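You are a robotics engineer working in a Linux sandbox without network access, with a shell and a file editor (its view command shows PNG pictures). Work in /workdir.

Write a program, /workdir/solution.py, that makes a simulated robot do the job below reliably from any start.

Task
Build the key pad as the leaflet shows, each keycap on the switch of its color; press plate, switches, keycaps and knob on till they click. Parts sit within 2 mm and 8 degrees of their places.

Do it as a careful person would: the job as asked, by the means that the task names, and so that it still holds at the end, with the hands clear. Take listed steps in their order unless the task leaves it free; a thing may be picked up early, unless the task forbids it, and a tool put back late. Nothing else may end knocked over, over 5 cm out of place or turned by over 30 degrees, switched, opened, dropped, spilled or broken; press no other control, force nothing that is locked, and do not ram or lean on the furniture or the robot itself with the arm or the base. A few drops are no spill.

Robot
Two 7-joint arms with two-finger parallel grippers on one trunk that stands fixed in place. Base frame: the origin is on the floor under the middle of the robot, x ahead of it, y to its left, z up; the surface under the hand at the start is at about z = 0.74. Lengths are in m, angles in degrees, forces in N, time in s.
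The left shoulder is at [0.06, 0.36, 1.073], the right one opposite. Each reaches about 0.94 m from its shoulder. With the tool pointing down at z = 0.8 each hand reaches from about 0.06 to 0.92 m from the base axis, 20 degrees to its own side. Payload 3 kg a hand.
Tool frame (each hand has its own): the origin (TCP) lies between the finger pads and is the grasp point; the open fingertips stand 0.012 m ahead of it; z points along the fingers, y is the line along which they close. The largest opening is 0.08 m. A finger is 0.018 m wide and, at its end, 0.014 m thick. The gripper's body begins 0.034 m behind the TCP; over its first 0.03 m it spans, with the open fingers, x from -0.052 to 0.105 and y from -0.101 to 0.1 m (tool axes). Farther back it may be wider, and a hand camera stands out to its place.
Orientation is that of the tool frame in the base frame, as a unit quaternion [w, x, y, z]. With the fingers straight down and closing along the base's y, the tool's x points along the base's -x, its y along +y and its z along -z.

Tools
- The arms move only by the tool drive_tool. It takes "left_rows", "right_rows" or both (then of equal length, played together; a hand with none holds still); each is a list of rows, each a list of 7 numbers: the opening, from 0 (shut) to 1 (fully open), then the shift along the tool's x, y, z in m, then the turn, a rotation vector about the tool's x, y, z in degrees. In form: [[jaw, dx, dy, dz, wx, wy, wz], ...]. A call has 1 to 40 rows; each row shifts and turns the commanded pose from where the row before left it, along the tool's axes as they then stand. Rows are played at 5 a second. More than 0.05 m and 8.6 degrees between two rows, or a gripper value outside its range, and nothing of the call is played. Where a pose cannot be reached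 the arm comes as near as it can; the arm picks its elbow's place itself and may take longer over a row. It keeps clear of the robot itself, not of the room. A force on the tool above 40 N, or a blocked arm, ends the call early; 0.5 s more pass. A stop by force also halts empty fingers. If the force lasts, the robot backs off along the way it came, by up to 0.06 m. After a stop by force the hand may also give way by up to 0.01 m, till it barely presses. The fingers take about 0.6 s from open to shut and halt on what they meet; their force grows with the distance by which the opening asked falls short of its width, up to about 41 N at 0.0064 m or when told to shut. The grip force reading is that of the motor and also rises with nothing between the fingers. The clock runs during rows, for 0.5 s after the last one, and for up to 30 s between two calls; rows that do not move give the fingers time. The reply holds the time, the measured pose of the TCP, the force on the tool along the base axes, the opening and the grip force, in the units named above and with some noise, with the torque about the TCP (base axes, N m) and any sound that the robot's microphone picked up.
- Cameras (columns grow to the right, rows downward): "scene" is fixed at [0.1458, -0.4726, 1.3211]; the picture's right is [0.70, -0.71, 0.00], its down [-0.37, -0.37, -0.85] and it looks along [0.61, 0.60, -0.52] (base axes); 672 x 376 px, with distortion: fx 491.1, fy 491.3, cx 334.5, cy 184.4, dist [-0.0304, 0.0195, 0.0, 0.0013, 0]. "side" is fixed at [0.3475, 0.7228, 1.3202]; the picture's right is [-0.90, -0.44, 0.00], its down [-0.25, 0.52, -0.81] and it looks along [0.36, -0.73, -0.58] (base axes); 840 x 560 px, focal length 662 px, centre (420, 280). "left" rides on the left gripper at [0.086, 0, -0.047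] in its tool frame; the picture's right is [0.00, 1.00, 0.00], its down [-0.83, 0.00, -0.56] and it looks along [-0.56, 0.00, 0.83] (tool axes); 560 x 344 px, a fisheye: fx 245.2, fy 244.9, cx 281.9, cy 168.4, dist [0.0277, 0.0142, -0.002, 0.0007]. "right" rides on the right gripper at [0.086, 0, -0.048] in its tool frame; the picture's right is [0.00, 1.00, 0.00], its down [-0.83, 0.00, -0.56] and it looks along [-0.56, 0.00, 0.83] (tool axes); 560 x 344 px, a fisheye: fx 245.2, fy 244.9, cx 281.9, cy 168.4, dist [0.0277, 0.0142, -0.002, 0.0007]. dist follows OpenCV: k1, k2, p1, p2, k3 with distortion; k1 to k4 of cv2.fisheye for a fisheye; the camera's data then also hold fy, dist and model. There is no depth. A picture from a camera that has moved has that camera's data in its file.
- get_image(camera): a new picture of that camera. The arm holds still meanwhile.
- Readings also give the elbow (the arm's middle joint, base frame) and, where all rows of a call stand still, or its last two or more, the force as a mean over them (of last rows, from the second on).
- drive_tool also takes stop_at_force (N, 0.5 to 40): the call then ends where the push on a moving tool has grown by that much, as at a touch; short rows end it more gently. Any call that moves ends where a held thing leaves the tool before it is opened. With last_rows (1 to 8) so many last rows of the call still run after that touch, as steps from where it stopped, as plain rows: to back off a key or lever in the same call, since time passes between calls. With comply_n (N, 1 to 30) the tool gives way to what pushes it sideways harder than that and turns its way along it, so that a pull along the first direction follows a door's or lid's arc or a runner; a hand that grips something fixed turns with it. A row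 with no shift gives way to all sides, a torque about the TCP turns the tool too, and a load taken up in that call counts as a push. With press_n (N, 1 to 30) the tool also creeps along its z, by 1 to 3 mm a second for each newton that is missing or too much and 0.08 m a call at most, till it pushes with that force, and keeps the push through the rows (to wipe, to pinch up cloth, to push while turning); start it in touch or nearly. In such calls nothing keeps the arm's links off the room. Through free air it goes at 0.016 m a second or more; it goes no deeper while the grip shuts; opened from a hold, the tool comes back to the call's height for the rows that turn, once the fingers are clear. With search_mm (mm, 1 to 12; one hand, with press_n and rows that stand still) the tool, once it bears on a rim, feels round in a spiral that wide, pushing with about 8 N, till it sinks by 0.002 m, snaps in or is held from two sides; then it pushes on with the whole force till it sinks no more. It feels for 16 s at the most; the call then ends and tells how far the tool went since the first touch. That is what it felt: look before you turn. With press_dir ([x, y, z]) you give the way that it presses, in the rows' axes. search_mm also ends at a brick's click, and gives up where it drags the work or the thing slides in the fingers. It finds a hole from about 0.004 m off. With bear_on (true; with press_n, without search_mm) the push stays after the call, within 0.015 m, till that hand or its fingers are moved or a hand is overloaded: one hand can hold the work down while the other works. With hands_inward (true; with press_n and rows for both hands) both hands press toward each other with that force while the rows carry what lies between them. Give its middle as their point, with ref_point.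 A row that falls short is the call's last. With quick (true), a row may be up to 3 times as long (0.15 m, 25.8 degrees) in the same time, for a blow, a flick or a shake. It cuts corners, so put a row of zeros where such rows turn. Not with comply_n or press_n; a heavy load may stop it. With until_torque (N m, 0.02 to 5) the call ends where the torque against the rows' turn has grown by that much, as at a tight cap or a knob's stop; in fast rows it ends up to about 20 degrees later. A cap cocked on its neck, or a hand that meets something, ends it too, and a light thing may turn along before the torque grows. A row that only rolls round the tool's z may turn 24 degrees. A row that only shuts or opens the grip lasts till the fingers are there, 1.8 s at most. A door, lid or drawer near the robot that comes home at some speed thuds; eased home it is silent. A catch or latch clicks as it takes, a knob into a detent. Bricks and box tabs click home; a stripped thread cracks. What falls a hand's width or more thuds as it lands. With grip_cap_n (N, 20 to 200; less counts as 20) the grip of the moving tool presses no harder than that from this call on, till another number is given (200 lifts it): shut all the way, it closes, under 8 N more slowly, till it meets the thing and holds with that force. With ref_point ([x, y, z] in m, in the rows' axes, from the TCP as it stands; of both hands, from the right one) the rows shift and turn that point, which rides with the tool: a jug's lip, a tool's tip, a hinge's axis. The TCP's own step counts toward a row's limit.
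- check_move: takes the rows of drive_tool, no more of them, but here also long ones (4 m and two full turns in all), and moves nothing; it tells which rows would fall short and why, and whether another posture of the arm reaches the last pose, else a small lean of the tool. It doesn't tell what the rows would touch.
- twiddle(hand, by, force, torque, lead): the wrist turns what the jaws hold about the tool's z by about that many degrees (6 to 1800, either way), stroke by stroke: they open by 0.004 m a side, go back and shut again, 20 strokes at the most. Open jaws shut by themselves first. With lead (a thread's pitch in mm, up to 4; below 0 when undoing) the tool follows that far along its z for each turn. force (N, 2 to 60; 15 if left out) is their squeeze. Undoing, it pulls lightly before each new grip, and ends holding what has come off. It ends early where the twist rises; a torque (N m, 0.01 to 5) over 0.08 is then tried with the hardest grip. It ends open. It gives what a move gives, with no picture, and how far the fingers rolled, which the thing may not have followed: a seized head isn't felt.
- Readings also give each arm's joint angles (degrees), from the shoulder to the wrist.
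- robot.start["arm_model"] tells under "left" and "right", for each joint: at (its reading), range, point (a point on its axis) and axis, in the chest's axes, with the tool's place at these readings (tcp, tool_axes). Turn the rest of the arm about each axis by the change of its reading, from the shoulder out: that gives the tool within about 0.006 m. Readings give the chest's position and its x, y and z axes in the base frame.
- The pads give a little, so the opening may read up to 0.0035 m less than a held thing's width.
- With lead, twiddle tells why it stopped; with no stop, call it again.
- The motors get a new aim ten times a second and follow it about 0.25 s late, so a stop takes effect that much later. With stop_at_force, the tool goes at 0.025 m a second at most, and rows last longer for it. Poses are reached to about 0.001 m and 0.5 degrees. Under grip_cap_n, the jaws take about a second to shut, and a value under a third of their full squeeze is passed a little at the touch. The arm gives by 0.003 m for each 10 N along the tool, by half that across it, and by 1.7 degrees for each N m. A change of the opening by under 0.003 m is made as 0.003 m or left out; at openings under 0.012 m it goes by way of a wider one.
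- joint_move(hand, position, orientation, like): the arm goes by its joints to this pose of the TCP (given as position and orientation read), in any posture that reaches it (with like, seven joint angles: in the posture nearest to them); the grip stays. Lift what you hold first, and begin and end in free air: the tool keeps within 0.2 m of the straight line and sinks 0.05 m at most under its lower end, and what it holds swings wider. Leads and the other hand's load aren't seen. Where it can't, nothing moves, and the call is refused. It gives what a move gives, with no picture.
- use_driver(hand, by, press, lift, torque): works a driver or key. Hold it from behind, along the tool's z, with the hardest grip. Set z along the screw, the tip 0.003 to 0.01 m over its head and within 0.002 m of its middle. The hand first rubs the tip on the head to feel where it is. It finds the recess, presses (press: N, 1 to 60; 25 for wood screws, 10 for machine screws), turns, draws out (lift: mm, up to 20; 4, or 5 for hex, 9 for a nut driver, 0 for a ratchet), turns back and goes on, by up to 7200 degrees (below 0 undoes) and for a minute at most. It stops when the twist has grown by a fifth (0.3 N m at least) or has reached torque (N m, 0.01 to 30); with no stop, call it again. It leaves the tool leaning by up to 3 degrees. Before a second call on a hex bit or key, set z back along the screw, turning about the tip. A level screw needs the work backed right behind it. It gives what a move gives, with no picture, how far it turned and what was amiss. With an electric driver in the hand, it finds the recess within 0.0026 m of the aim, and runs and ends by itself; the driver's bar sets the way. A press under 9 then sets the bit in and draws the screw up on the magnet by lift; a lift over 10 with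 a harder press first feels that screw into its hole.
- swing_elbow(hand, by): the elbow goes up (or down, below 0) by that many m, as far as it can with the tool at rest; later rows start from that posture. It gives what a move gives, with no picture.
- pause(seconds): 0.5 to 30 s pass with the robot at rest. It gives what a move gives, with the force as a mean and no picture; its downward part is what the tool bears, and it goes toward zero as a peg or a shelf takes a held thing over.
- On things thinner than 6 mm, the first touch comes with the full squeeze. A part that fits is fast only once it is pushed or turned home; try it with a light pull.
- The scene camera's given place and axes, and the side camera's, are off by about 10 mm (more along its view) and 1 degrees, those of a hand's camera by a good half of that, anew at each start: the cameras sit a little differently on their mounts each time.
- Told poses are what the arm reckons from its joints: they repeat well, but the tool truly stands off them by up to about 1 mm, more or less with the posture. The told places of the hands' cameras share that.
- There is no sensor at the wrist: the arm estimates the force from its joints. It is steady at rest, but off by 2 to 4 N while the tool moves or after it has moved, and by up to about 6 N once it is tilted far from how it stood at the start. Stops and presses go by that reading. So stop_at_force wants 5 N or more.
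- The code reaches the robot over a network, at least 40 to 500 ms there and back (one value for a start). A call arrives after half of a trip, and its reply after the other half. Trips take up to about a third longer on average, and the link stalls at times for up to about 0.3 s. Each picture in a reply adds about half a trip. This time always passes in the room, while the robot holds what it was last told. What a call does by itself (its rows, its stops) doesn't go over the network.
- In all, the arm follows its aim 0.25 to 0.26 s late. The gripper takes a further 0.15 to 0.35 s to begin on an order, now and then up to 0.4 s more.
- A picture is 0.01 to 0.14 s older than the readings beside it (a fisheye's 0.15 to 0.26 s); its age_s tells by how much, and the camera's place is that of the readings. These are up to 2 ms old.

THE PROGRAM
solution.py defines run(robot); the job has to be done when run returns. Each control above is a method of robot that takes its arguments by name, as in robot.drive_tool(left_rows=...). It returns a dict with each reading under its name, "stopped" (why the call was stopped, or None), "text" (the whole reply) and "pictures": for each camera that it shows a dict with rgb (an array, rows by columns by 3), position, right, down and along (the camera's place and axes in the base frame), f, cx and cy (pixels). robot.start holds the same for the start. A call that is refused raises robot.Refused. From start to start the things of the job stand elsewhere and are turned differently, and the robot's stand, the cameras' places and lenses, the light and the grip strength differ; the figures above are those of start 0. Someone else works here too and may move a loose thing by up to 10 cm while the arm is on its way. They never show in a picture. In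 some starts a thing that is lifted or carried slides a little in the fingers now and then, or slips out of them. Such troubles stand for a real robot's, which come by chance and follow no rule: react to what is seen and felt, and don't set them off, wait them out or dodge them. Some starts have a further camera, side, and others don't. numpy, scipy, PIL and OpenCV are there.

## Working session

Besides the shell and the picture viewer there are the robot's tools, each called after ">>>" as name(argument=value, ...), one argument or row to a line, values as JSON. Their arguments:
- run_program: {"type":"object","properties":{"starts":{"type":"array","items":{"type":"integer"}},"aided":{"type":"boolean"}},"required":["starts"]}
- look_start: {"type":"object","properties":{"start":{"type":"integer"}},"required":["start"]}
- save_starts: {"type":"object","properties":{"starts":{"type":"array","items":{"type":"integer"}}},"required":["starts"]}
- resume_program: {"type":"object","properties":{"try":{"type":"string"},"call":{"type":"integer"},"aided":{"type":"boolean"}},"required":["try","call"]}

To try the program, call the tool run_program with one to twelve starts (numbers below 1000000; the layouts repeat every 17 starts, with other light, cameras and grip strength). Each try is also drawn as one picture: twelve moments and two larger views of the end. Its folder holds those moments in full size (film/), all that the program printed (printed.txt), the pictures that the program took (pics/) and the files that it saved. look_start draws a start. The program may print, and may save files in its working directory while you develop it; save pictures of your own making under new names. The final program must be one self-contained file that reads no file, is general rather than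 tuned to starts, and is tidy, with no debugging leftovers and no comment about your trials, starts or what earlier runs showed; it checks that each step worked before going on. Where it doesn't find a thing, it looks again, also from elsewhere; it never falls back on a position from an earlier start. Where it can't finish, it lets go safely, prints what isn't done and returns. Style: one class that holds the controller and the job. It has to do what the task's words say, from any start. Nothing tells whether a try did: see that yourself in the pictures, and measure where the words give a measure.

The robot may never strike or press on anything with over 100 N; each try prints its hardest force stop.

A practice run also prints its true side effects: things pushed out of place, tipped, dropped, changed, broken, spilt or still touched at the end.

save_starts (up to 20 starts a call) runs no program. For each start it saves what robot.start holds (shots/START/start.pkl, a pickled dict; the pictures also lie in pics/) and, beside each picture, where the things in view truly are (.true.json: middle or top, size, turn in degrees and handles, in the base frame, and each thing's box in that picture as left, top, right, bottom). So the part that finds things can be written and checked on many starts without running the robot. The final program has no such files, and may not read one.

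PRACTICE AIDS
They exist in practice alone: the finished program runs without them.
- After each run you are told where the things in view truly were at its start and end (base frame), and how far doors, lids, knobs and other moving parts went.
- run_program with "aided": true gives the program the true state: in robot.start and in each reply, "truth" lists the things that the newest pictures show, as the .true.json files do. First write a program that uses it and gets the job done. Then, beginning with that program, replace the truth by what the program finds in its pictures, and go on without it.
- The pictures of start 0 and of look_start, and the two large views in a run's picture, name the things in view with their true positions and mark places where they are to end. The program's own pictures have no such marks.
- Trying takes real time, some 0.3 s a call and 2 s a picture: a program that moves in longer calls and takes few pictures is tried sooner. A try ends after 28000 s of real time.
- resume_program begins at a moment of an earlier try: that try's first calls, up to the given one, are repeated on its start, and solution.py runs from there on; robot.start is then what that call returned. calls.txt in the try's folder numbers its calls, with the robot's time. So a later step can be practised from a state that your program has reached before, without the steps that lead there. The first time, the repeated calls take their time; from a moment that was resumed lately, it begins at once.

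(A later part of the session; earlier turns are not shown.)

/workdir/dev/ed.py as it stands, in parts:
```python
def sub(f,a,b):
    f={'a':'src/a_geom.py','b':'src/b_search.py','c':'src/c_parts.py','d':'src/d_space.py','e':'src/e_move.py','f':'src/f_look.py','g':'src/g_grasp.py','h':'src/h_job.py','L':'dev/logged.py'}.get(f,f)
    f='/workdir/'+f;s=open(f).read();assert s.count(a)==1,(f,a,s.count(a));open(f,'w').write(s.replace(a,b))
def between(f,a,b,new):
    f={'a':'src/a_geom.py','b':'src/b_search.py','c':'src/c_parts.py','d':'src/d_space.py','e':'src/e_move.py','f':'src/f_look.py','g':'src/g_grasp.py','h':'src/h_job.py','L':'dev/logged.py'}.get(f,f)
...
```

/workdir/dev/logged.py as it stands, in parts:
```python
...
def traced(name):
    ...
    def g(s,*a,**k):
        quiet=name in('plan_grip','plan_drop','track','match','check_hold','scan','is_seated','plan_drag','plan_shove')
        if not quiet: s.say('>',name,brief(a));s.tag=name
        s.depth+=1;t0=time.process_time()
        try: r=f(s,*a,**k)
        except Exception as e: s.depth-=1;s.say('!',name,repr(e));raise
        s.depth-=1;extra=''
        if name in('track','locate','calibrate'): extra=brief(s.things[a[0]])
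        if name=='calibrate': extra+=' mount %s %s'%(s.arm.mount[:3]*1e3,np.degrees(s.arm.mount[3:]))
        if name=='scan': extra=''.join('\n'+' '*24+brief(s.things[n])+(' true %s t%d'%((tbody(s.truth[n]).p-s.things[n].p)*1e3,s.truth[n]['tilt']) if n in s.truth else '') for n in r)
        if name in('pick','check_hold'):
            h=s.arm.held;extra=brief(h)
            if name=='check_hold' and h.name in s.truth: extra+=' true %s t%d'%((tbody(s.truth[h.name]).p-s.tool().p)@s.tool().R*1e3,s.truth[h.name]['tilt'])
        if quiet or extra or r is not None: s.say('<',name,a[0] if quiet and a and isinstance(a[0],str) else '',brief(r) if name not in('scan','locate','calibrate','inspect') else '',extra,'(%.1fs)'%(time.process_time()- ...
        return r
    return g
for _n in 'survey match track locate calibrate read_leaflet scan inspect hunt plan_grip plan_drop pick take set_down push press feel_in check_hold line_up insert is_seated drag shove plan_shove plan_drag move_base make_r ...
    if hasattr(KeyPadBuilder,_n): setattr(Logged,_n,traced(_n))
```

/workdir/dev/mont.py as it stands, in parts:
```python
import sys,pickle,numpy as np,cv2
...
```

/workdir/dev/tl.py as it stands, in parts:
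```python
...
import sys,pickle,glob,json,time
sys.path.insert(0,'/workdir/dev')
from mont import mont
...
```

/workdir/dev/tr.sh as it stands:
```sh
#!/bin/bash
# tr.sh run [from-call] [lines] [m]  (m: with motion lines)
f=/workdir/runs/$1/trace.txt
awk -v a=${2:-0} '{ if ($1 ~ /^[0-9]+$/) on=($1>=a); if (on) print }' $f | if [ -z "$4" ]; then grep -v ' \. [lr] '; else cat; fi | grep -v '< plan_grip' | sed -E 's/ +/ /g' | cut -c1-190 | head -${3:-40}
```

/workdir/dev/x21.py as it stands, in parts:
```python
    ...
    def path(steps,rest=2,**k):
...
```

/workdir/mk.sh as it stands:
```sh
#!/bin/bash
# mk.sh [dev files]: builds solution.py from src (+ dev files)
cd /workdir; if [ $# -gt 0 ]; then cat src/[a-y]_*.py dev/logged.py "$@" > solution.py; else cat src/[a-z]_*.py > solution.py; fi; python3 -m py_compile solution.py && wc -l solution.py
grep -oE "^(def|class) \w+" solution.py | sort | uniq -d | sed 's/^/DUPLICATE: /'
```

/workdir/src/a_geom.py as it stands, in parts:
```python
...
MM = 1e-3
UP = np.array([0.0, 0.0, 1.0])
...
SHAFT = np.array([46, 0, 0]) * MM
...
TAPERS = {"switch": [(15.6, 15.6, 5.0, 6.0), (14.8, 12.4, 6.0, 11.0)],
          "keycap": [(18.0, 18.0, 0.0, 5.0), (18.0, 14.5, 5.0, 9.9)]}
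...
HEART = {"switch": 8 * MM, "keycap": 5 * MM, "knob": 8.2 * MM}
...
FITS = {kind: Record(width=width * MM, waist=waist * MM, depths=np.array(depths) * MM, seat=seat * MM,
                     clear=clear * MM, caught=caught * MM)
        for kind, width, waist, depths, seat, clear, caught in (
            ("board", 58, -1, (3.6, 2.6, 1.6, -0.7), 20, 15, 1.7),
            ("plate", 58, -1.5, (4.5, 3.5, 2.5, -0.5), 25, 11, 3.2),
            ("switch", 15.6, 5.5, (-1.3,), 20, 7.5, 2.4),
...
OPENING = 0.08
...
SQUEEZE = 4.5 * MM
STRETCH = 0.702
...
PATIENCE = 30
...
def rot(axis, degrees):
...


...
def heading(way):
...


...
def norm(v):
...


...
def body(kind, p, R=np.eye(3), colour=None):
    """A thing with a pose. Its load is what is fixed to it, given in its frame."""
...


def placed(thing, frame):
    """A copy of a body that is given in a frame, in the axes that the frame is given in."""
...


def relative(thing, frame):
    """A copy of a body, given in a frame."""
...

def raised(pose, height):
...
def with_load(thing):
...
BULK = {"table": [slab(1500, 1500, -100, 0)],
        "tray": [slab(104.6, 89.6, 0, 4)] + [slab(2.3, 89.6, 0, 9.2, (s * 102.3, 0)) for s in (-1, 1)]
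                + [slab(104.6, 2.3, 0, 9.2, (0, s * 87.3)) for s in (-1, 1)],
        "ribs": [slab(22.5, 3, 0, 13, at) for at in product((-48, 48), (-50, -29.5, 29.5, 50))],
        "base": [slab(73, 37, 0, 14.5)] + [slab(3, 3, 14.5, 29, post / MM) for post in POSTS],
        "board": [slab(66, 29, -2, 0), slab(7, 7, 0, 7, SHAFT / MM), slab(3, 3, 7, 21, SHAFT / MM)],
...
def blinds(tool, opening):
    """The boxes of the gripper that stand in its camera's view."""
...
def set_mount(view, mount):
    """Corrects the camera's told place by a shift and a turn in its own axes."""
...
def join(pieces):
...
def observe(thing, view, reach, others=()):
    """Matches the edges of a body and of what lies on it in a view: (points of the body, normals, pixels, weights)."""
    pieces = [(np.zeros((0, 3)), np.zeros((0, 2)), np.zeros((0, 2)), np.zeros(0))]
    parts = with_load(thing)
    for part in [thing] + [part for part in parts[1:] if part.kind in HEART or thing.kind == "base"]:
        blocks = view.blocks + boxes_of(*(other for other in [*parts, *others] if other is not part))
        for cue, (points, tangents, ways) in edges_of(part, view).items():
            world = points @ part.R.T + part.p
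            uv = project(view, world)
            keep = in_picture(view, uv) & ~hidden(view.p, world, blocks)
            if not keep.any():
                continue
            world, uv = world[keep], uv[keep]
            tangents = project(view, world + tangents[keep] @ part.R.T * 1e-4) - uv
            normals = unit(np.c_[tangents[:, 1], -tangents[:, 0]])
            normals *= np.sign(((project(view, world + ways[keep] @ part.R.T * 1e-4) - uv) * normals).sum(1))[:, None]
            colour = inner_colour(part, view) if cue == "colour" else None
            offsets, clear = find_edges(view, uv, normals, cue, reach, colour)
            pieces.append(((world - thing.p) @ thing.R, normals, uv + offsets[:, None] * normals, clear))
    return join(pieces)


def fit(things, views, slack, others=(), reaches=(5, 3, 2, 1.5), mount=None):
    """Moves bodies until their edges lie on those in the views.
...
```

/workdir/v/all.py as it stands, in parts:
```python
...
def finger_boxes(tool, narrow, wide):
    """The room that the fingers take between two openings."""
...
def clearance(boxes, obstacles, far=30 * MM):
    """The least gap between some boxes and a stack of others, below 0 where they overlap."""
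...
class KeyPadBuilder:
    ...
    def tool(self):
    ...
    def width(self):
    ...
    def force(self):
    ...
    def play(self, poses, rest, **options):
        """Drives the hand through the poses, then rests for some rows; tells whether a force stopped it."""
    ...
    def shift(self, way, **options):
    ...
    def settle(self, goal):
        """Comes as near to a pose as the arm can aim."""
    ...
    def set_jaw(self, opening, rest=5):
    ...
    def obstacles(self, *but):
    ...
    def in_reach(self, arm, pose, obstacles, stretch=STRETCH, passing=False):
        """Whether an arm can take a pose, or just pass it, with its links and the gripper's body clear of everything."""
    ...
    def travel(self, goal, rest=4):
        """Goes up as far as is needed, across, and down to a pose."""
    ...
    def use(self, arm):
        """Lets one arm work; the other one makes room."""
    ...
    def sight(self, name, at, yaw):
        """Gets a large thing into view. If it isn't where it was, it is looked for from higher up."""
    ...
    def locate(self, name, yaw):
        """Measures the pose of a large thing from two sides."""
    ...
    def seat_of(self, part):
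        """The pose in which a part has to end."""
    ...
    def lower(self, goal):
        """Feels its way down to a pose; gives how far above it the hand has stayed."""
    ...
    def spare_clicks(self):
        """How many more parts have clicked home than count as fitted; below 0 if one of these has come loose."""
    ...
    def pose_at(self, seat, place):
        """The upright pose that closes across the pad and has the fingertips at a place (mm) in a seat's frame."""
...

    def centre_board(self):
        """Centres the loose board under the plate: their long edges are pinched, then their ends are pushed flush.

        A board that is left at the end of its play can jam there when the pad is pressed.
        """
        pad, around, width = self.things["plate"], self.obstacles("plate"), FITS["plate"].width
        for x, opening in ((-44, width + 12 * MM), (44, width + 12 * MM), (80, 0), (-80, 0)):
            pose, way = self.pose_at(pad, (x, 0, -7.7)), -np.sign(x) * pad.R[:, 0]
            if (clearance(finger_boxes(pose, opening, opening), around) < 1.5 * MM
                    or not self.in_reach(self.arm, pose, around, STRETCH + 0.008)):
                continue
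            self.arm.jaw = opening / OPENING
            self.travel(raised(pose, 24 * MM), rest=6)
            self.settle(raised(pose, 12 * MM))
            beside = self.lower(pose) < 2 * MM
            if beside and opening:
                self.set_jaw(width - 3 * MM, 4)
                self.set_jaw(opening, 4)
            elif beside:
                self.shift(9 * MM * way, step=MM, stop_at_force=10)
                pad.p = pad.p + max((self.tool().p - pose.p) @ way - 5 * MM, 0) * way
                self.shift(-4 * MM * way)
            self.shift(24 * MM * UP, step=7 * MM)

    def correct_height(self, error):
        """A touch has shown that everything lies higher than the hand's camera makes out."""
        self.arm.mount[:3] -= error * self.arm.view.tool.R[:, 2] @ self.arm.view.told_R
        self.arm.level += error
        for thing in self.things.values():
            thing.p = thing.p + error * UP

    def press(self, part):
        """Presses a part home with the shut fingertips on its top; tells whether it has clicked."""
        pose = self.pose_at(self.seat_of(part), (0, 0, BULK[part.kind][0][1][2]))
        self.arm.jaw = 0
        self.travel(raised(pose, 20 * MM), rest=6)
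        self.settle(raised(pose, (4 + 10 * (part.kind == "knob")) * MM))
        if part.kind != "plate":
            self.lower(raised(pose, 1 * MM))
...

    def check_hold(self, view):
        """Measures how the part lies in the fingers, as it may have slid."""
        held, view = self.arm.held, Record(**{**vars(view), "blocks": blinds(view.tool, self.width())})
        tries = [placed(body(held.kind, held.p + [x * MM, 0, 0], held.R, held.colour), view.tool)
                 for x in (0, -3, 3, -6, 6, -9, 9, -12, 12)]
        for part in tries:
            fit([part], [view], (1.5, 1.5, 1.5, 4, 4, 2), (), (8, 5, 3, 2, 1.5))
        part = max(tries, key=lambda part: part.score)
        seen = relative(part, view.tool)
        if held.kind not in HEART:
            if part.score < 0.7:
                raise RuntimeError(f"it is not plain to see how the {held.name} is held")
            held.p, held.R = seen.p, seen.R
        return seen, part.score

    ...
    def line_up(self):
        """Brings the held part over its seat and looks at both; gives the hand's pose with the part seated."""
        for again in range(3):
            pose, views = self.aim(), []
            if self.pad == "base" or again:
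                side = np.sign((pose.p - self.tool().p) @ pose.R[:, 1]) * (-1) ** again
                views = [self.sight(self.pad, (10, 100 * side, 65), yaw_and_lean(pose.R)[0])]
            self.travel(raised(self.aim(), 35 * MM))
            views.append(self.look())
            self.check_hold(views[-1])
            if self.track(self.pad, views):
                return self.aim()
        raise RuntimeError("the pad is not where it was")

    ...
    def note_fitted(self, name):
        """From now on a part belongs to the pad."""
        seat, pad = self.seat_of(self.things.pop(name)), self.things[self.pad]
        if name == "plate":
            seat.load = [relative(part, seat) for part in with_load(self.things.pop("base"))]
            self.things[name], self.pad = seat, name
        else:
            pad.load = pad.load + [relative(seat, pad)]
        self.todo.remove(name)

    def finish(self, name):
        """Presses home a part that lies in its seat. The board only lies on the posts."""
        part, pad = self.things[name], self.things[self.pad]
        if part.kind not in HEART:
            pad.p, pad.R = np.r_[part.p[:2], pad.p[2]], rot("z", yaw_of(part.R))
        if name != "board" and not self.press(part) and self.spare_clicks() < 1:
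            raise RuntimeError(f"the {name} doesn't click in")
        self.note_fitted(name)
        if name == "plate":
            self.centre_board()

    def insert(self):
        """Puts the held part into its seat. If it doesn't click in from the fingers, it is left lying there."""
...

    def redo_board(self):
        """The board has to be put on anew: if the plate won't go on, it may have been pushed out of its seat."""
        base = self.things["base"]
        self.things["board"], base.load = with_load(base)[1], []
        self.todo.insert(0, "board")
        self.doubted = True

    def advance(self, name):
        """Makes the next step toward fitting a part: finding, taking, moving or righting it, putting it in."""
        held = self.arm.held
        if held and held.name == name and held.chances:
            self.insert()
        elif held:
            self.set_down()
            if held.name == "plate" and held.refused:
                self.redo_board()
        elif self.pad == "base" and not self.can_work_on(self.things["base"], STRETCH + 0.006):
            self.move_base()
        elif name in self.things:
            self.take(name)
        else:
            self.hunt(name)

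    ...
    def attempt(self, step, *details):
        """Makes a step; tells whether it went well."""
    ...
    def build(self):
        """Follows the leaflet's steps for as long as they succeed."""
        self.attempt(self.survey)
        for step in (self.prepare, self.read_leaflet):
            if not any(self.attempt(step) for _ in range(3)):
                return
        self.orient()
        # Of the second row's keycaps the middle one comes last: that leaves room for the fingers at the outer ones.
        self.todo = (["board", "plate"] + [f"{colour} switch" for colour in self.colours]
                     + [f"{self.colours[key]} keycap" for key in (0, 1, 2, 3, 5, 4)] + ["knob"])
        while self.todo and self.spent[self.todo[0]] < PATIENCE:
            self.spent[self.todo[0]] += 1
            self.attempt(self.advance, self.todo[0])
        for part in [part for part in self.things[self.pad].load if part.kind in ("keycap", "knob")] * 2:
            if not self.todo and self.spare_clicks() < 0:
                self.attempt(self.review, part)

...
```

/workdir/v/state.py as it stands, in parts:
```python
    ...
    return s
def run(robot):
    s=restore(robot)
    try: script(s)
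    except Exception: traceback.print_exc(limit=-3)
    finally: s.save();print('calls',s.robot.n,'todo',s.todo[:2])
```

```bash
cd /workdir && cp -r src v/src_077 && cat > v/e1.py <<'EOF'
import sys;sys.path.insert(0,'/workdir/dev')
from ed import *
sub('a','''    parts = with_load(thing)
    for part in [thing] + [part for part in parts[1:] if part.kind in HEART or thing.kind == "base"]:
''','''    parts, apart = with_load(thing), [other.name for other in others]
    for part in [thing] + [part for part in parts[1:] if (part.kind in TAPERS or thing.kind == "base") and part.name not in apart]:
''')
open('/workdir/src/a_geom.py','a').write('''

def fit_along(thing, way, offsets, *how):
    """The best fit of a body from first poses that lie at some offsets (mm) along a way."""
    tries = [Record(**{**vars(thing), "p": thing.p + offset * MM * way}) for offset in offsets]
    for part in tries:
        fit([part], *how)
    return max(tries, key=lambda part: part.score)
''')
between('g','    def centre_board','    def correct_height','''    def centre_board(self):
        """Pushes the ends of the board and the plate flush: a board at the end of its play can jam when the pad is pressed."""
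        plate, around = self.things["plate"], self.obstacles("plate", "base")
        seat = self.seat_of(plate)
        for end in (1, -1):
            pose, way = self.pose_at(seat, (80 * end, 0, -7)), -end * seat.R[:, 0]
            if (clearance(finger_boxes(pose, 0, 0), around) < 1.5 * MM
                    or not self.in_reach(self.arm, pose, around, STRETCH + 0.008)):
                continue
            self.arm.jaw = 0
            self.travel(raised(pose, 24 * MM), rest=6)
            self.settle(raised(pose, 12 * MM))
            if self.lower(pose) < 2 * MM:
                self.shift(9 * MM * way, step=MM, stop_at_force=10)
                for thing in (seat, plate, self.things["base"]):
                    thing.p = thing.p + max((self.tool().p - pose.p) @ way - 5 * MM, 0) * way
                self.shift(-4 * MM * way)
            self.shift(24 * MM * UP, step=7 * MM)

    def check_board(self):
        """Measures whether the board has jammed off its place; if so, it is forced back. The knob on its shaft shows that too."""
        self.use(self.builder)
        yaw = heading(self.things[self.pad].p - self.arm.shoulder)
        views, pad = [self.sight(self.pad, (10, aside, 85), yaw) for aside in (35, -35)], self.things[self.pad]
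        seat, along = [part for part in pad.load if part.kind in ("board", "knob")][-1], pad.R[:, 0]
        mark = fit_along(placed(seat, pad), along, (0, -2.5, 2.5), views, (2, 2, 1, 0, 0, 1), self.others(self.pad))
        pad = fit_along(pad, along, (0, -2.5, 2.5), views, (3, 3, 1, 0.3, 0.3, 1), [mark, *self.others(self.pad)])
        off = relative(mark, pad).p - seat.p
        if abs(off[0]) > 1.25 * MM and off[2] < 1.7 * MM:
            self.things[self.pad] = pad
            board = relative(mark, pad)
            self.force_back(body("shaft", mark.p + mark.R @ SHAFT * (mark.kind == "board"), pad.R), -np.sign(off[0]) * along)
            raise RuntimeError("the board has jammed off its place")

    def force_back(self, shaft, way, width):
        pass

''')
between('g','    def check_board','    def correct_height','''    def check_board(self):
        """Measures how the board lies, by the knob if that is on. If it has jammed off its place, it is forced back."""
        self.use(self.builder)
        yaw, others = heading(self.things[self.pad].p - self.arm.shoulder), self.others(self.pad)
        views, pad = [self.sight(self.pad, (10, aside, 85), yaw) for aside in (35, -35)], self.things[self.pad]
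        seat, along = [part for part in pad.load if part.kind in ("board", "knob")][-1], pad.R[:, 0]
        mark = fit_along(placed(seat, pad), along, (0, -2.5, 2.5), views, (2, 2, 1, 0, 0, 1), others)
        pad = self.things[self.pad] = fit_along(pad, along, (0, -2.5, 2.5), views, (3, 3, 3, 1, 1, 2), [mark, *others])
        off = relative(mark, pad).p - seat.p
        if abs(off[0]) > 1.25 * MM and off[2] < 1.7 * MM:
            pose = self.pose_at(self.seat_of(body("knob", 0 * UP)), (off[0] / MM, 0, 2))
            self.force_back(pose, -np.sign(off[0]) * along, FITS["knob"].width if mark.kind == "knob" else 6 * MM)
            raise RuntimeError("the board has jammed off its place")

    def force_back(self, pose, way, width):
        """Grips the shaft or its knob and drags the pad a little way by it, leaning on it so that the base holds back."""
        self.arm.jaw = (width + 12 * MM) / OPENING
        self.travel(raised(pose, 25 * MM), rest=6)
        self.settle(raised(pose, 17 * MM))
        if self.lower(pose) < 2 * MM:
            self.set_jaw(width - SQUEEZE)
            self.set_jaw(0, 3)
            start, idle, total = self.tool().p, self.force(), np.zeros(3)
            while norm(total) < 0.035 and (self.tool().p - start) @ way < 9 * MM and total is not None:
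                load = self.force() - idle
        self.shift(30 * MM * UP, step=7 * MM)

''')
between('g','            start, idle, total = self.tool().p, self.force(), np.zeros(3)\n            while norm','    def correct_height','''            start, idle, total = self.tool().p, self.force(), np.zeros(3)
            for _ in range(40):
                load = self.force() - idle
                step = np.clip(np.round((load - 26 * UP + 0.95 * load[2] * way) / 3), -2, 2) * MM
                if (self.tool().p - start) @ way > 9 * MM or norm(self.force()) > 37:
                    break
                total += step
                if self.shift(step, rest=4):
                    total = self.tool().p - start
                    break
            self.shift(self.tool().p - start - total, step=3 * MM)
            self.set_jaw(width + 12 * MM)
        self.shift(30 * MM * UP, step=7 * MM)

''')
between('g','    def check_hold','    def aim','''    def check_hold(self, view):
        """Measures how the board or the plate lies in the fingers, as it may have slid."""
        held, view = self.arm.held, Record(**{**vars(view), "blocks": blinds(view.tool, self.width())})
        part = fit_along(placed(held, view.tool), view.tool.R[:, 0], (0, -3, 3, -6, 6, -9, 9, -12, 12),
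                         [view], (1.5, 1.5, 1.5, 4, 4, 2), (), (8, 5, 3, 2, 1.5))
        if part.score < 0.7:
            raise RuntimeError(f"it is not plain to see how the {held.name} is held")
        seen = relative(part, view.tool)
        held.p, held.R = seen.p, seen.R

''')
sub('g','''            self.check_hold(views[-1])
''','''            if self.arm.held.kind not in HEART:
                self.check_hold(views[-1])
''')
sub('g','''        if name != "board" and not self.press(part)''','''        if name == "plate":
            self.centre_board()
        if name != "board" and not self.press(part)''')
sub('g','''        self.note_fitted(name)
        if name == "plate":
            self.centre_board()
''','''        self.note_fitted(name)
''')
between('h','    def redo_board','    def advance','''    def redo_board(self):
        """If the plate won't go on, the board may have jammed or been pushed out of its seat: it is put on anew."""
        if not any(self.attempt(self.check_board) for _ in range(6)):
            self.spent["plate"] = PATIENCE
            return
        base = self.things["base"]
        self.things["board"], base.load = with_load(base)[1], []
        self.todo.insert(0, "board")
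        self.doubted = True

''')
between('h','        for part in [part for part in self.things[self.pad].load if','def run(robot)' if False else None,'''        if not self.todo:
            self.todo = self.verify()

    def verify(self):
        """Frees the board if it has jammed and presses home what has come loose; gives what is still amiss."""
        tops = [part for part in self.things[self.pad].load if part.kind in ("keycap", "knob")]
        for parts in (tops, tops, []):
            amiss = ["freeing the board"] * (not any(self.attempt(self.check_board) for _ in range(6)))
            if self.spare_clicks() >= 0:
                return amiss
            for part in parts:
                if self.spare_clicks() < 0:
                    self.attempt(self.review, part)
        return amiss + ["pressing home a part that has come loose"]

    def leave(self):
        """Sets down what is still held, clears the hand away and says how the job stands."""
        if self.arm.held:
            self.attempt(self.set_down)
        self.attempt(self.park)
        print(f"Not done: {', '.join(self.todo)}." if self.todo else "The key pad is built.")
''')
sub('L',"review centre_board","review check_board force_back verify centre_board")
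sub('L',"""        if name in('pick','check_hold'):""","""        if name in('pick','check_hold') and s.arm.held:""")
EOF
python3 v/e1.py && cat > dev/t_jam.py <<'EOF'
import sys
from tl import *
def direct(pad,views,others):
    seat, along = [part for part in pad.load if part.kind in ("board", "knob")][-1], pad.R[:, 0]
    mark = fit_along(placed(seat, pad), along, (0, -2.5, 2.5), views, (2, 2, 1, 0, 0, 1), others)
    pad = fit_along(pad, along, (0, -2.5, 2.5), views, (3, 3, 3, 1, 1, 2), [mark, *others])
    return ((relative(mark, pad).p - seat.p)*1e3).round(1),'%.2f %.2f'%(mark.score,pad.score)
for run in sys.argv[1:]:
    V=load(run);print(run);n=0
    for k,(a,b) in enumerate(zip(V,V[1:])):
        e=b.e
        if e['pad'] not in e['things'] or a.e['arm']!=e['builder'] or e['arm']!=e['builder']: continue
        pad=copy(e['things'][e['pad']]);kinds=[p.kind for p in pad.load]
        if a.tag==b.tag=='locate' and e['todo'][:1]==['board'] and 'board' in e['things'] and norm(e['things']['board'].p-pad.p)<.03: pad.load=[body('board',[0,0,.02])];kinds=['board']
        if a.tag==b.tag and (e['pad']=='base' and 'board' in kinds and (a.tag=='line_up' and k<34 or e['todo'][0]=='board') or a.tag=='locate' and 'knob' in kinds):
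            for v in(a,b): set_mount(v,v.e['mount'])
            n+=1
            if n<9: print('  ',k,a.tag,*direct(pad,[a,b],[]))
EOF
cd dev; python3 t_jam.py 077_start20 077_start21 077_start13 077_start3 077_start35 077_start24 067_start33 075_start20 041_start2 049_start8 2>&1 | cut -c1-150
```

```text
077_start20
   16 locate [-0.   0.2 -1.1] 1.00 0.96
   21 line_up [-0.1 -0.  -1.1] 1.00 0.88
   59 locate [ 1.7  0.1 -0.5] 0.86 0.99
077_start21
   16 locate [ 0.2 -0.3 -0.9] 0.98 0.94
   21 line_up [ 0.5 -0.4 -1.1] 1.00 0.82
   26 line_up [ 2.8 -1.  -0.8] 1.00 0.54
   27 line_up [ 3.7  0.  -0.8] 1.00 0.65
   28 line_up [ 3.6 -0.1 -0.8] 1.00 0.62
   29 line_up [ 3.9 -0.9 -1.2] 1.00 0.70
   30 line_up [ 3.5 -1.  -1.2] 1.00 0.56
   31 line_up [ 3.9 -0.8 -1.4] 1.00 0.68
077_start13
   16 locate [ 0.1  0.  -1. ] 1.00 0.97
   21 line_up [ 0.2  0.1 -1.1] 1.00 0.80
   49 locate [0.3 0.2 0.8] 0.94 0.98
077_start3
   16 locate [-0.2 -0.1 -1. ] 1.00 0.93
   21 line_up [-0.4 -0.4 -0.9] 1.00 0.88
   22 line_up [-0.3 -0.5 -0.9] 1.00 0.85
   23 line_up [-0.2 -0.3 -1. ] 1.00 0.87
   107 locate [-0.4  0.4  0.6] 0.77 0.95
077_start35
   16 locate [ 0.2  0.2 -1. ] 1.00 0.99
   21 line_up [ 0.   0.2 -1.1] 1.00 0.81
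   59 locate [0.4 0.3 0.6] 0.97 0.95
077_start24
   16 locate [ 0.3  0.1 -1.1] 1.00 0.96
   21 line_up [-0.   0.2 -1.2] 1.00 0.75
   54 locate [0.9 0.6 0.1] 1.00 0.97
067_start33
   19 locate [ 0.1  0.2 -1.2] 1.00 0.99
   24 line_up [ 0.3 -0.  -1.2] 1.00 0.88
   144 locate [ 1.8 -0.6 -1.5] 0.70 0.78
   145 locate [ 1.6 -0.6 -1.6] 0.73 0.78
   146 locate [ 1.8 -0.6 -1.6] 0.67 0.79
   147 locate [ 1.5 -0.6 -1.8] 0.70 0.80
   148 locate [ 1.7 -0.5 -1.5] 0.73 0.79
075_start20
   16 locate [ 0.2  0.3 -1.2] 1.00 0.97
   21 line_up [ 0.2  0.3 -1.2] 1.00 0.87
   124 locate [ 2.1  0.6 -0.2] 0.82 0.81
   125 locate [ 2.   0.5 -0.2] 0.86 0.78
   126 locate [ 1.9  0.4 -0.2] 0.86 0.79
   127 locate [ 1.9  0.4 -0.2] 0.86 0.78
   128 locate [1.7 0.2 0.1] 0.82 0.80
   129 locate [1.4 0.1 0.2] 0.86 0.77
041_start2
   16 locate [-0.  -0.1 -1. ] 1.00 0.93
   21 line_up [ 0.   0.3 -1. ] 1.00 0.83
   30 line_up [ 1.6 -1.3  0.3] 1.00 0.57
   31 line_up [ 3.1  0.8 -1. ] 1.00 0.68
   32 line_up [ 3.4  0.3 -1.3] 1.00 0.73
   33 line_up [ 5.1 -0.3 -1.1] 1.00 0.49
049_start8
   16 locate [ 0.4 -0.1 -1.3] 1.00 0.94
   21 line_up [-0.1 -0.3 -1. ] 1.00 0.88
   28 line_up [2.6 0.3 0.6] 1.00 0.67
   29 line_up [2.7 0.  0.7] 1.00 0.75
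   30 line_up [2.7 0.2 1. ] 1.00 0.75
   31 line_up [ 5.2 -1.1 -0.5] 1.00 0.53
   32 line_up [ 2.  -0.8  0.2] 1.00 0.49
   33 line_up [2.3 0.2 0.2] 1.00 0.61
```

```bash
cd /workdir && cat > dev/x58.py <<'EOF'
def boff(s):
    T=s.truth;return (np.array(T['board']['centre'])-T['base']['centre'])@rot('z',T['board']['yaw'])*1e3
def script(s):
    s.cap=500;s.pops=0;s.clicks=sum(p.kind not in('base','board') for p in with_load(s.things[s.pad]));print(boff(s))
    if s.todo:
        while 'plate' in s.todo and s.spent[s.todo[0]]<PATIENCE:
            s.spent[s.todo[0]]+=1;s.attempt(s.advance,s.todo[0])
        s.locate(s.pad,heading(s.things[s.pad].p-s.arm.shoulder))
    else: print('verify',s.verify())
    print(boff(s),s.clicks,s.pops)
EOF
python3 dev/mkres.py 077_start21 33 dev/x58.py
```

```text
2069 solution.py
call 140 t 258.3 line_up
```

>>> resume_program(
  try="077_start21",
  call=140,
  aided=true,
)

```text
start 21: the program ran to its end; ended at 516 s after 153 calls; force stops 0; side effects: none; picture: runs/080_start21/film.png
truly, at the start (base frame, m): pad base middle [0.637, -0.224, 0.754], turned 172.0 degrees; pad circuit board middle [0.61, -0.404, 0.768], turned 89.0 degrees; switch plate middle [0.705, -0.405, 0.757], turned 89.0 degrees; red switch middle [0.75, -0.026, 0.752], turned -5.0 degrees; yellow switch middle [0.735, 0.025, 0.752], turned 90.0 degrees; blue switch middle [0.703, -0.002, 0.752], turned 122.0 degrees; green switch middle [0.735, -0.063, 0.752], turned 90.0 degrees; orange switch middle [0.774, -0.098, 0.748], turned -127.0 degrees; purple switch middle [0.593, 0.073, 0.752], turned 162.0 degrees; red keycap middle [0.663, 0.003, 0.749], turned -123.0 degrees; yellow keycap middle [0.717, 0.071, 0.749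], turned -1.0 degrees; blue keycap middle [0.645, 0.07, 0.749], turned 163.0 degrees; green keycap middle [0.678, -0.036, 0.749], turned 24.0 degrees; orange keycap middle [0.604, 0.037, 0.749], turned -150.0 degrees; purple keycap middle [0.741, -0.109, 0.745], turned -85.0 degrees; volume knob middle [0.601, -0.024, 0.752], turned -14.0 degrees
truly, at the end (base frame, m): pad base middle [0.602, -0.22, 0.754], turned 174.0 degrees; pad circuit board middle [0.604, -0.221, 0.769], turned -6.0 degrees; switch plate middle [0.779, -0.225, 0.741], turned 53.0 degrees; red switch middle [0.75, -0.026, 0.752], turned -5.0 degrees; yellow switch middle [0.735, 0.025, 0.752], turned 90.0 degrees; blue switch middle [0.703, -0.002, 0.752], turned 122.0 degrees; green switch middle [0.735, -0.063, 0.752], turned 90.0 degrees; orange switch middle [0.774, -0.098, 0.748], turned -127.0 degrees; purple switch middle [0.593, 0.073, 0.752], turned 162.0 degrees; red keycap middle [0.663, 0.003, 0.749], turned -123.0 degrees; yellow keycap middle [0.717, 0.071, 0.749], turned -1.0 degrees; blue keycap middle [0.645, 0.07, 0.749], turned 163.0 degrees; green keycap middle [0.678, -0.036, 0.749], turned 24.0 degrees; orange keycap middle [0.604, 0.037, 0.749], turned -150.0 degrees; purple keycap middle [0.741, -0.109, 0.745], turned -85.0 degrees; volume knob middle [0.601, -0.024, 0.752], turned -14.0 degrees
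[ 4.09 -0.51 15.  ]
Traceback (most recent call last):
  File "solution.py", line 1879, in redo_board
    if not any(self.attempt(self.check_board) for _ in range(6)):
           ~~~^^^^^^^^^^^^^^^^^^^^^^^^^^^^^^^^^^^^^^^^^^^^^^^^^^
  File "solution.py", line 1879, in <genexpr>
    if not any(self.attempt(self.check_board) for _ in range(6)):
               ~~~~~~~~~~~~^^^^^^^^^^^^^^^^^^
  File "solution.py", line 2006, in attempt
    if s.same>3 or s.robot.n>s.cap: raise KeyError('repeats')
                                    ^^^^^^^^^^^^^^^^^^^^^^^^^
KeyError: 'repeats'
calls 153 todo ['plate', 'knob']
```

```bash
cd /workdir; dev/tr.sh 080_start21 0 150 m | grep -v -E 'match|locate|track' | cut -c1-130 | sed -n '10,120p'; cd dev; python3 - <<'EOF'
from tl import *
V=load('080_start21')
for k,v in enumerate(V):
    T=v.e['truth'];print(k,v.e['call'],v.tag,(np.array(T['board']['centre'])-T['base']['centre'])*1e3,T['board']['tilt'])
EOF
```

```text
 10 3 278 . r 8 [ 683.1 -227.8 917.7] F [-1.6 0.5 0.3] w68.1 
 12 4 281 . r 8 [ 657.3 -257.1 824.3] F [0.3 0.9 2.3] w68.1 
 14 5 283 . r 3 [ 644.1 -189.1 823. ] F [-0.5 -0.4 0.5] w68.1 
 15 6 283 > force_back [<tool [ 687.99 -231.82 782.55] y172.3 t180.0 s0.00>, [-991.16 131.95 13.69], 0.006]
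 16 6 286 . r 4 [ 687.4 -231.9 807.8] F [-0.9 0.6 2.5] w18.1 
 17 6 287 . r 2 [ 689.2 -231.6 800. ] F [-0.1 1.1 2.8] w18.1 
 18 6 288 . r 1 [ 687.8 -231.6 800. ] F [-0.3 0.4 2.6] w18.1 
 19 6 291 . r 9 [ 688. -231.8 782.3] F [-1. 0.5 1.8] w18.1 
 20 6 293 . r 0 [ 687.5 -231.3 782.4] F [-0.2 1. 1.5] w4.8 
 21 6 295 . r 0 [ 687.5 -231.3 782.4] F [0.1 1.2 1.4] w4.8 
 22 6 296 . r 1 [ 687.6 -231.3 782.3] F [-2.3 0.7 5.6] w4.8 
 23 6 298 . r 1 [ 687.5 -231.3 782.3] F [2.9 1.8 7.7] w4.8 
 24 6 299 . r 1 [ 687.5 -231.3 782.3] F [ 2.7 0.4 11.4] w4.8 
 25 6 301 . r 1 [ 687.3 -231.2 782.3] F [ 7.7 1.5 13.4] w4.8 
 26 6 303 . r 1 [ 687.2 -231.2 782.3] F [ 7.3 -0.1 17.1] w4.8 
 27 6 304 . r 1 [ 687. -231.2 782.3] F [11.8 0.9 19.2] w4.8 
 28 6 306 . r 1 [ 686.7 -231.1 782. ] F [15.5 -0.6 21.2] w4.8 
 29 6 308 . r 1 [ 685.7 -230.9 781.1] F [15.2 -2.1 21.8] w4.8 
 30 6 309 . r 1 [ 685.2 -230.8 780.7] F [15.1 -2.5 24.9] w4.8 
 31 6 311 . r 1 [ 684.6 -230.7 780.4] F [16.2 -1.4 26.5] w4.8 
 32 6 312 . r 1 [ 682.6 -230.6 780.1] F [18.8 -1. 24.4] w4.8 
 33 6 314 . r 1 [ 681.5 -230.5 779.5] F [19.4 -1.3 25.5] w5.2 
 34 6 316 . r 1 [ 680.1 -230.2 778.4] F [17.2 -1.4 24.7] w4.8 
 35 6 317 . r 1 [ 679.4 -230.2 778.2] F [19.3 -1.6 25.7] w4.8 
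 36 6 319 . r 1 [ 678.1 -230. 778.1] F [19.2 -0.8 25.6] w4.8 
 37 6 321 . r 8 [ 678.1 -230.1 778.2] F [-5. 0.2 3.6] w4.8 
 38 6 324 . r 0 [ 678.1 -230.1 778.3] F [-0.5 0. 1.9] w17.8 
 39 6 326 . r 5 [ 679.1 -230.6 808.5] F [-1.6 -1.1 -1.3] w17.8 
 39 6 326 ! check_board RuntimeError('the board has jammed off its place')
 39 6 326 > recover []
 39 6 326 > check_board []
 40 6 328 . r 4 [ 656.4 -256.7 824.2] F [-0.9 0.3 0.1] w17.8 
 42 7 331 . r 8 [ 678.8 -226. 919.6] F [-0.6 0.2 -0.4] w17.8 
 44 8 334 . r 8 [ 652.7 -256.2 823.7] F [-0.8 0.4 2.4] w17.8 
 46 9 336 . r 3 [ 637. -188.4 823.7] F [-0.6 0.1 1.5] w17.8 
 47 10 336 > force_back [<tool [ 682.21 -230.44 782.59] y172.7 t180.0 s0.00>, [-991.99 125.2 16.55], 0.006]
 48 10 339 . r 4 [ 682.1 -230.8 807.8] F [-1. -0.1 2. ] w17.8 
 49 10 340 . r 2 [ 682.2 -230.8 799.3] F [-1.3 -0.1 3. ] w17.8 
 50 10 343 . r 9 [ 682.3 -230.6 782.5] F [-0. 1.7 2.5] w17.8 
 51 10 345 . r 0 [ 682.4 -230.7 782.5] F [-0.1 1.5 2.5] w4.8 
 52 10 346 . r 0 [ 682.4 -230.7 782.5] F [-0.1 1.4 2.6] w4.8 
 53 10 348 . r 1 [ 682.4 -230.6 782.5] F [-2. 1. 6.8] w4.8 
 54 10 350 . r 1 [ 682.4 -230.6 782.5] F [0.2 0.7 9.5] w4.8 
 55 10 351 . r 1 [ 682.3 -230.6 782.5] F [ 4.2 1.6 11.4] w4.8 
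 56 10 353 . r 1 [ 682.2 -230.6 782.5] F [ 6.3 1.2 14.1] w4.8 
 57 10 354 . r 1 [ 682.1 -230.6 782.5] F [ 6.2 -0.4 17.8] w4.8 
 58 10 356 . r 1 [ 681.9 -230.5 782.5] F [11.4 0.8 19.7] w4.8 
 59 10 358 . r 1 [ 681.7 -230.5 782.5] F [13.3 0.6 22.5] w4.8 
 60 10 359 . r 1 [ 680.4 -230.4 781.3] F [15.1 -1.2 23.4] w4.8 
 61 10 361 . r 1 [ 679.8 -230.4 780.7] F [16.3 -1.3 24.8] w4.8 
 62 10 362 . r 1 [ 679.3 -230.3 780.4] F [17.7 -0.6 26.2] w4.8 
 63 10 364 . r 1 [ 676.9 -230.1 780.3] F [14. -1. 27.9] w4.8 
 64 10 366 . r 1 [ 676.6 -230.1 780.2] F [19.5 0.3 26.5] w4.8 
 65 10 367 . r 1 [ 675.6 -230.1 780.2] F [19.4 -2. 27.2] w4.8 
 66 10 369 . r 1 [ 671.2 -229.1 778.3] F [11.4 -1.7 29. ] w4.8 
 67 10 371 . r 7 [ 671.2 -229.1 778.3] F [-0.7 0.2 2.7] w4.8 
 68 10 373 . r 0 [ 671.2 -228.8 778.4] F [-1.5 0.5 2.9] w17.8 
 69 10 375 . r 5 [ 671.5 -228.2 808.4] F [-1. -0.2 0.5] w17.8 
 69 10 375 ! check_board RuntimeError('the board has jammed off its place')
 69 10 375 > recover []
 69 10 375 > check_board []
 70 10 377 . r 4 [ 651.4 -256.3 824.4] F [-0.4 0.5 1.2] w17.8 
 72 11 380 . r 4 [ 626.6 -188.9 826.8] F [-0.2 -0. 2.2] w17.8 
 73 12 380 > force_back [<tool [ 674.16 -229.45 782.44] y172.9 t180.0 s0.00>, [-992.41 121.88 16.22], 0.006]
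 74 12 382 . r 4 [ 674. -229.6 807.2] F [-1.2 1.2 1.2] w17.8 
 75 12 384 . r 2 [ 674.1 -229.8 799.3] F [-0.8 0.7 2.5] w17.8 
 76 12 386 . r 9 [ 674.5 -229.6 782.3] F [-0.4 -0.6 2.1] w17.8 
 77 12 388 . r 0 [ 674.5 -229.6 782.2] F [-0.4 -0.6 2.2] w4.8 
 78 12 390 . r 0 [ 674.5 -229.6 782.2] F [-0.4 -0.6 2.2] w4.8 
 79 12 391 . r 1 [ 674.5 -229.6 782.2] F [-2.4 -1.1 6.3] w4.8 
 80 12 393 . r 1 [ 674.5 -229.6 782.2] F [ 2.4 -0.1 8.3] w4.8 
 81 12 394 . r 1 [ 674.4 -229.6 782.2] F [ 4.2 -0.7 11.2] w4.8 
 82 12 396 . r 1 [ 674.3 -229.6 782.2] F [ 2.7 -0.9 15.2] w4.8 
 83 12 398 . r 1 [ 674.2 -229.6 782.2] F [ 9. -1.1 16.8] w4.8 
 84 12 399 . r 1 [ 674.1 -229.6 782.1] F [ 9.3 -0.3 20.2] w4.8 
 85 12 401 . r 1 [ 674. -229.5 782.3] F [10.7 -3.1 23.6] w4.8 
 86 12 403 . r 1 [ 673. -229.5 781.2] F [15.3 -1.4 21.9] w4.8 
 87 12 404 . r 1 [ 672.5 -229.5 780.8] F [14.1 -4.5 24.8] w4.8 
 88 12 406 . r 1 [ 671.9 -229.4 780.4] F [18.3 -4.3 24.4] w4.8 
 89 12 407 . r 1 [ 671.5 -229.3 780.3] F [19.3 -3.4 25.8] w4.8 
 90 12 409 . r 1 [ 670.9 -229.2 780.3] F [19.7 -4.9 27.4] w4.8 
 91 12 411 . r 1 [ 667.3 -228.4 778.5] F [13.6 -3. 25.9] w4.8 
 92 12 412 . r 1 [ 667. -228.4 778.4] F [18. -2.1 25.8] w4.8 
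 93 12 414 . r 1 [ 666.7 -228.5 778.1] F [18.7 -3.4 27.5] w4.8 
 94 12 415 . r 1 [ 662.6 -228.1 778.2] F [16.8 -2. 27.6] w4.8 
 95 12 418 . r 7 [ 662.6 -228.1 778.3] F [ 1.2 -0. 0.6] w4.8 
 96 12 420 . r 0 [ 662.6 -228.1 778.3] F [ 1.3 -0.2 0.5] w17.8 
 97 12 422 . r 5 [ 662.4 -229.2 807.9] F [-1. 1. -1.4] w17.8 
 97 12 422 ! check_board RuntimeError('the board has jammed off its place')
 97 12 422 > recover []
 97 12 422 > check_board []
 98 12 424 . r 4 [ 643.7 -254.3 824.7] F [0.2 0.8 0.5] w17.8 
 100 13 426 . r 4 [ 618.9 -187.6 825.6] F [ 0.2 -0.4 0.3] w17.8 
 101 14 426 > force_back [<tool [ 665.7 -228.13 782.74] y173.0 t180.0 s0.00>, [-992.74 119.67 11.76], 0.006]
 102 14 429 . r 4 [ 665.8 -227.8 807.6] F [-1.8 1.3 0.1] w17.8 
 103 14 430 . r 2 [ 665.9 -228.1 799.9] F [-0.7 0.4 2.3] w17.8 
 104 14 433 . r 9 [ 666.2 -228.2 782.5] F [-0.7 0.6 0.8] w17.8 
 105 14 435 . r 0 [ 666.3 -228.2 782.5] F [-0.5 0.4 0.7] w4.8 
 106 14 436 . r 0 [ 666.3 -228.2 782.5] F [-0.5 0.4 0.7] w4.8 
 107 14 438 . r 1 [ 666.3 -228.2 782.5] F [-2.5 -0.1 4.9] w4.8 
 108 14 439 . r 1 [ 666.2 -228.2 782.5] F [ 3.8 -0. 6.3] w4.8 
 109 14 441 . r 1 [ 666.2 -228.2 782.5] F [ 1.6 -0.6 10.6] w4.8 
 110 14 443 . r 1 [ 666.1 -228.1 782.5] F [ 3.4 -0.9 13.4] w4.8 
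 111 14 444 . r 1 [ 666. -228.2 782.5] F [ 8.1 -0. 15.4] w4.8 
 112 14 446 . r 1 [ 665.8 -228.1 782.5] F [10.6 -0.3 18.3] w4.8 
 113 14 448 . r 1 [ 665.5 -228.1 782.6] F [15.5 0.8 20.2] w4.8 
 114 14 449 . r 1 [ 663.9 -227.9 780.8] F [15.2 -1.8 21.7] w4.8 
 115 14 451 . r 1 [ 663.6 -227.8 780.5] F [13. -2.2 25.2] w4.8 
 116 14 452 . r 1 [ 663.1 -227.9 780.4] F [18.9 -0.8 23.2] w4.8 
 117 14 454 . r 1 [ 661.5 -227.5 780.2] F [17.1 -1.7 24.1] w4.8 
 118 14 456 . r 1 [ 661.3 -227.5 780.2] F [18.7 -0.9 25.7] w4.8 
0 1  [ 4. -1. 15.] 0
1 2  [ 4. -1. 15.] 0
2 9 check_board [ 4. -1. 15.] 0
3 11 check_board [ 4. -1. 15.] 0
4 13 check_board [ 4. -1. 15.] 0
5 15 check_board [ 4. -1. 15.] 0
6 41 check_board [ 4. -1. 15.] 0
7 43 check_board [ 4. -1. 15.] 0
8 45 check_board [ 4. -1. 15.] 0
9 47 check_board [ 4. -1. 15.] 0
10 71 check_board [ 3. -1. 15.] 0
11 73 check_board [ 3. -1. 15.] 0
12 99 check_board [ 2.  0. 15.] 0
13 101 check_board [ 2.  0. 15.] 0
14 128 check_board [ 2. -1. 15.] 0
15 130 check_board [ 2. -1. 15.] 0
```

```bash
cd /workdir && cat > v/e1.py <<'EOF'
import sys;sys.path.insert(0,'/workdir/dev')
from ed import *
between('g','            pose = self.pose_at(self.seat_of(body("knob", 0 * UP))','    def correct_height','''            self.force_back(mark, -np.sign(off[0]) * along)
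            raise RuntimeError("the board has jammed off its place")

    def force_back(self, part, way):
        """Drags a part slowly by its top, leaning on it so hard that the base holds back."""
        pose = self.pose_at(part, (0, 0, BULK[part.kind][0][1][2]))
        self.arm.jaw = 0
        self.travel(raised(pose, 28 * MM), rest=6)
        self.lower(raised(pose, -3 * MM))
        self.play([], 2)
        start, total = self.tool().p, np.zeros(3)
        for _ in range(30):
            load = self.force()
            if (self.tool().p - start) @ way > 7 * MM or norm(load) > 37:
                break
            step = np.clip(np.round((load - 27 * UP + 0.95 * load[2] * way) / 3), -2, 2) * MM
            total += step
            if self.shift(step, rest=2 + 16 * (load[2] > 22)):
                total = self.tool().p - start
                break
        self.shift(self.tool().p - start - total, step=3 * MM)
        self.shift(30 * MM * UP, step=7 * MM)

''')
sub('h','''        if not any(self.attempt(self.check_board) for _ in range(6)):''','''        if not any(self.attempt(self.check_board) for _ in range(8)):''')
sub('h','''self.attempt(self.check_board) for _ in range(6)))''','''self.attempt(self.check_board) for _ in range(8)))''')
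sub('L',"if s.same>3 or","if s.same>(8 if 'jammed' in o else 3) or")
EOF
python3 v/e1.py; python3 dev/mkres.py 077_start21 33 dev/x58.py
```

```text
2066 solution.py
call 140 t 258.3 line_up
```

>>> resume_program(
  try="077_start21",
  call=140,
  aided=true,
)

```text
start 21: the program ran to its end; ended at 514 s after 131 calls; force stops 0; side effects: none; picture: runs/081_start21/film.png
truly, at the start (base frame, m): pad base middle [0.637, -0.224, 0.754], turned 172.0 degrees; pad circuit board middle [0.61, -0.404, 0.768], turned 89.0 degrees; switch plate middle [0.705, -0.405, 0.757], turned 89.0 degrees; red switch middle [0.75, -0.026, 0.752], turned -5.0 degrees; yellow switch middle [0.735, 0.025, 0.752], turned 90.0 degrees; blue switch middle [0.703, -0.002, 0.752], turned 122.0 degrees; green switch middle [0.735, -0.063, 0.752], turned 90.0 degrees; orange switch middle [0.774, -0.098, 0.748], turned -127.0 degrees; purple switch middle [0.593, 0.073, 0.752], turned 162.0 degrees; red keycap middle [0.663, 0.003, 0.749], turned -123.0 degrees; yellow keycap middle [0.717, 0.071, 0.749], turned -1.0 degrees; blue keycap middle [0.645, 0.07, 0.749], turned 163.0 degrees; green keycap middle [0.678, -0.036, 0.749], turned 24.0 degrees; orange keycap middle [0.604, 0.037, 0.749], turned -150.0 degrees; purple keycap middle [0.741, -0.109, 0.745], turned -85.0 degrees; volume knob middle [0.601, -0.024, 0.752], turned -14.0 degrees
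truly, at the end (base frame, m): pad base middle [0.628, -0.222, 0.754], turned 172.0 degrees; pad circuit board middle [0.63, -0.223, 0.769], turned -8.0 degrees; switch plate middle [0.779, -0.226, 0.741], turned 53.0 degrees; red switch middle [0.75, -0.026, 0.752], turned -5.0 degrees; yellow switch middle [0.735, 0.025, 0.752], turned 90.0 degrees; blue switch middle [0.703, -0.002, 0.752], turned 122.0 degrees; green switch middle [0.735, -0.063, 0.752], turned 90.0 degrees; orange switch middle [0.774, -0.098, 0.748], turned -127.0 degrees; purple switch middle [0.593, 0.073, 0.752], turned 162.0 degrees; red keycap middle [0.663, 0.003, 0.749], turned -123.0 degrees; yellow keycap middle [0.717, 0.071, 0.749], turned -1.0 degrees; blue keycap middle [0.645, 0.07, 0.749], turned 163.0 degrees; green keycap middle [0.678, -0.036, 0.749], turned 24.0 degrees; orange keycap middle [0.604, 0.037, 0.749], turned -150.0 degrees; purple keycap middle [0.741, -0.109, 0.745], turned -85.0 degrees; volume knob middle [0.601, -0.024, 0.752], turned -14.0 degrees
[ 4.09 -0.51 15.  ]
Traceback (most recent call last):
  File "solution.py", line 1914, in attempt
    step(*details)
    ~~~~^^^^^^^^^^
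  File "solution.py", line 2024, in g
    try: r=f(s,*a,**k)
           ~^^^^^^^^^^
  File "solution.py", line 1704, in check_board
    raise RuntimeError("the board has jammed off its place")
RuntimeError: the board has jammed off its place

During handling of the above exception, another exception occurred:

Traceback (most recent call last):
  File "solution.py", line 1998, in attempt
    with contextlib.redirect_stdout(io.StringIO()) as o: r=super().attempt(step,*a)
                                                           ~~~~~~~~~~~~~~~^^^^^^^^^
  File "solution.py", line 1919, in attempt
    self.attempt(self.recover)
    ~~~~~~~~~~~~^^^^^^^^^^^^^^
  File "solution.py", line 2003, in attempt
    if s.same>(8 if 'jammed' in o else 3) or s.robot.n>s.cap: raise KeyError('repeats')
                                                              ^^^^^^^^^^^^^^^^^^^^^^^^^
KeyError: 'repeats'
calls 131 todo ['plate', 'knob']
```

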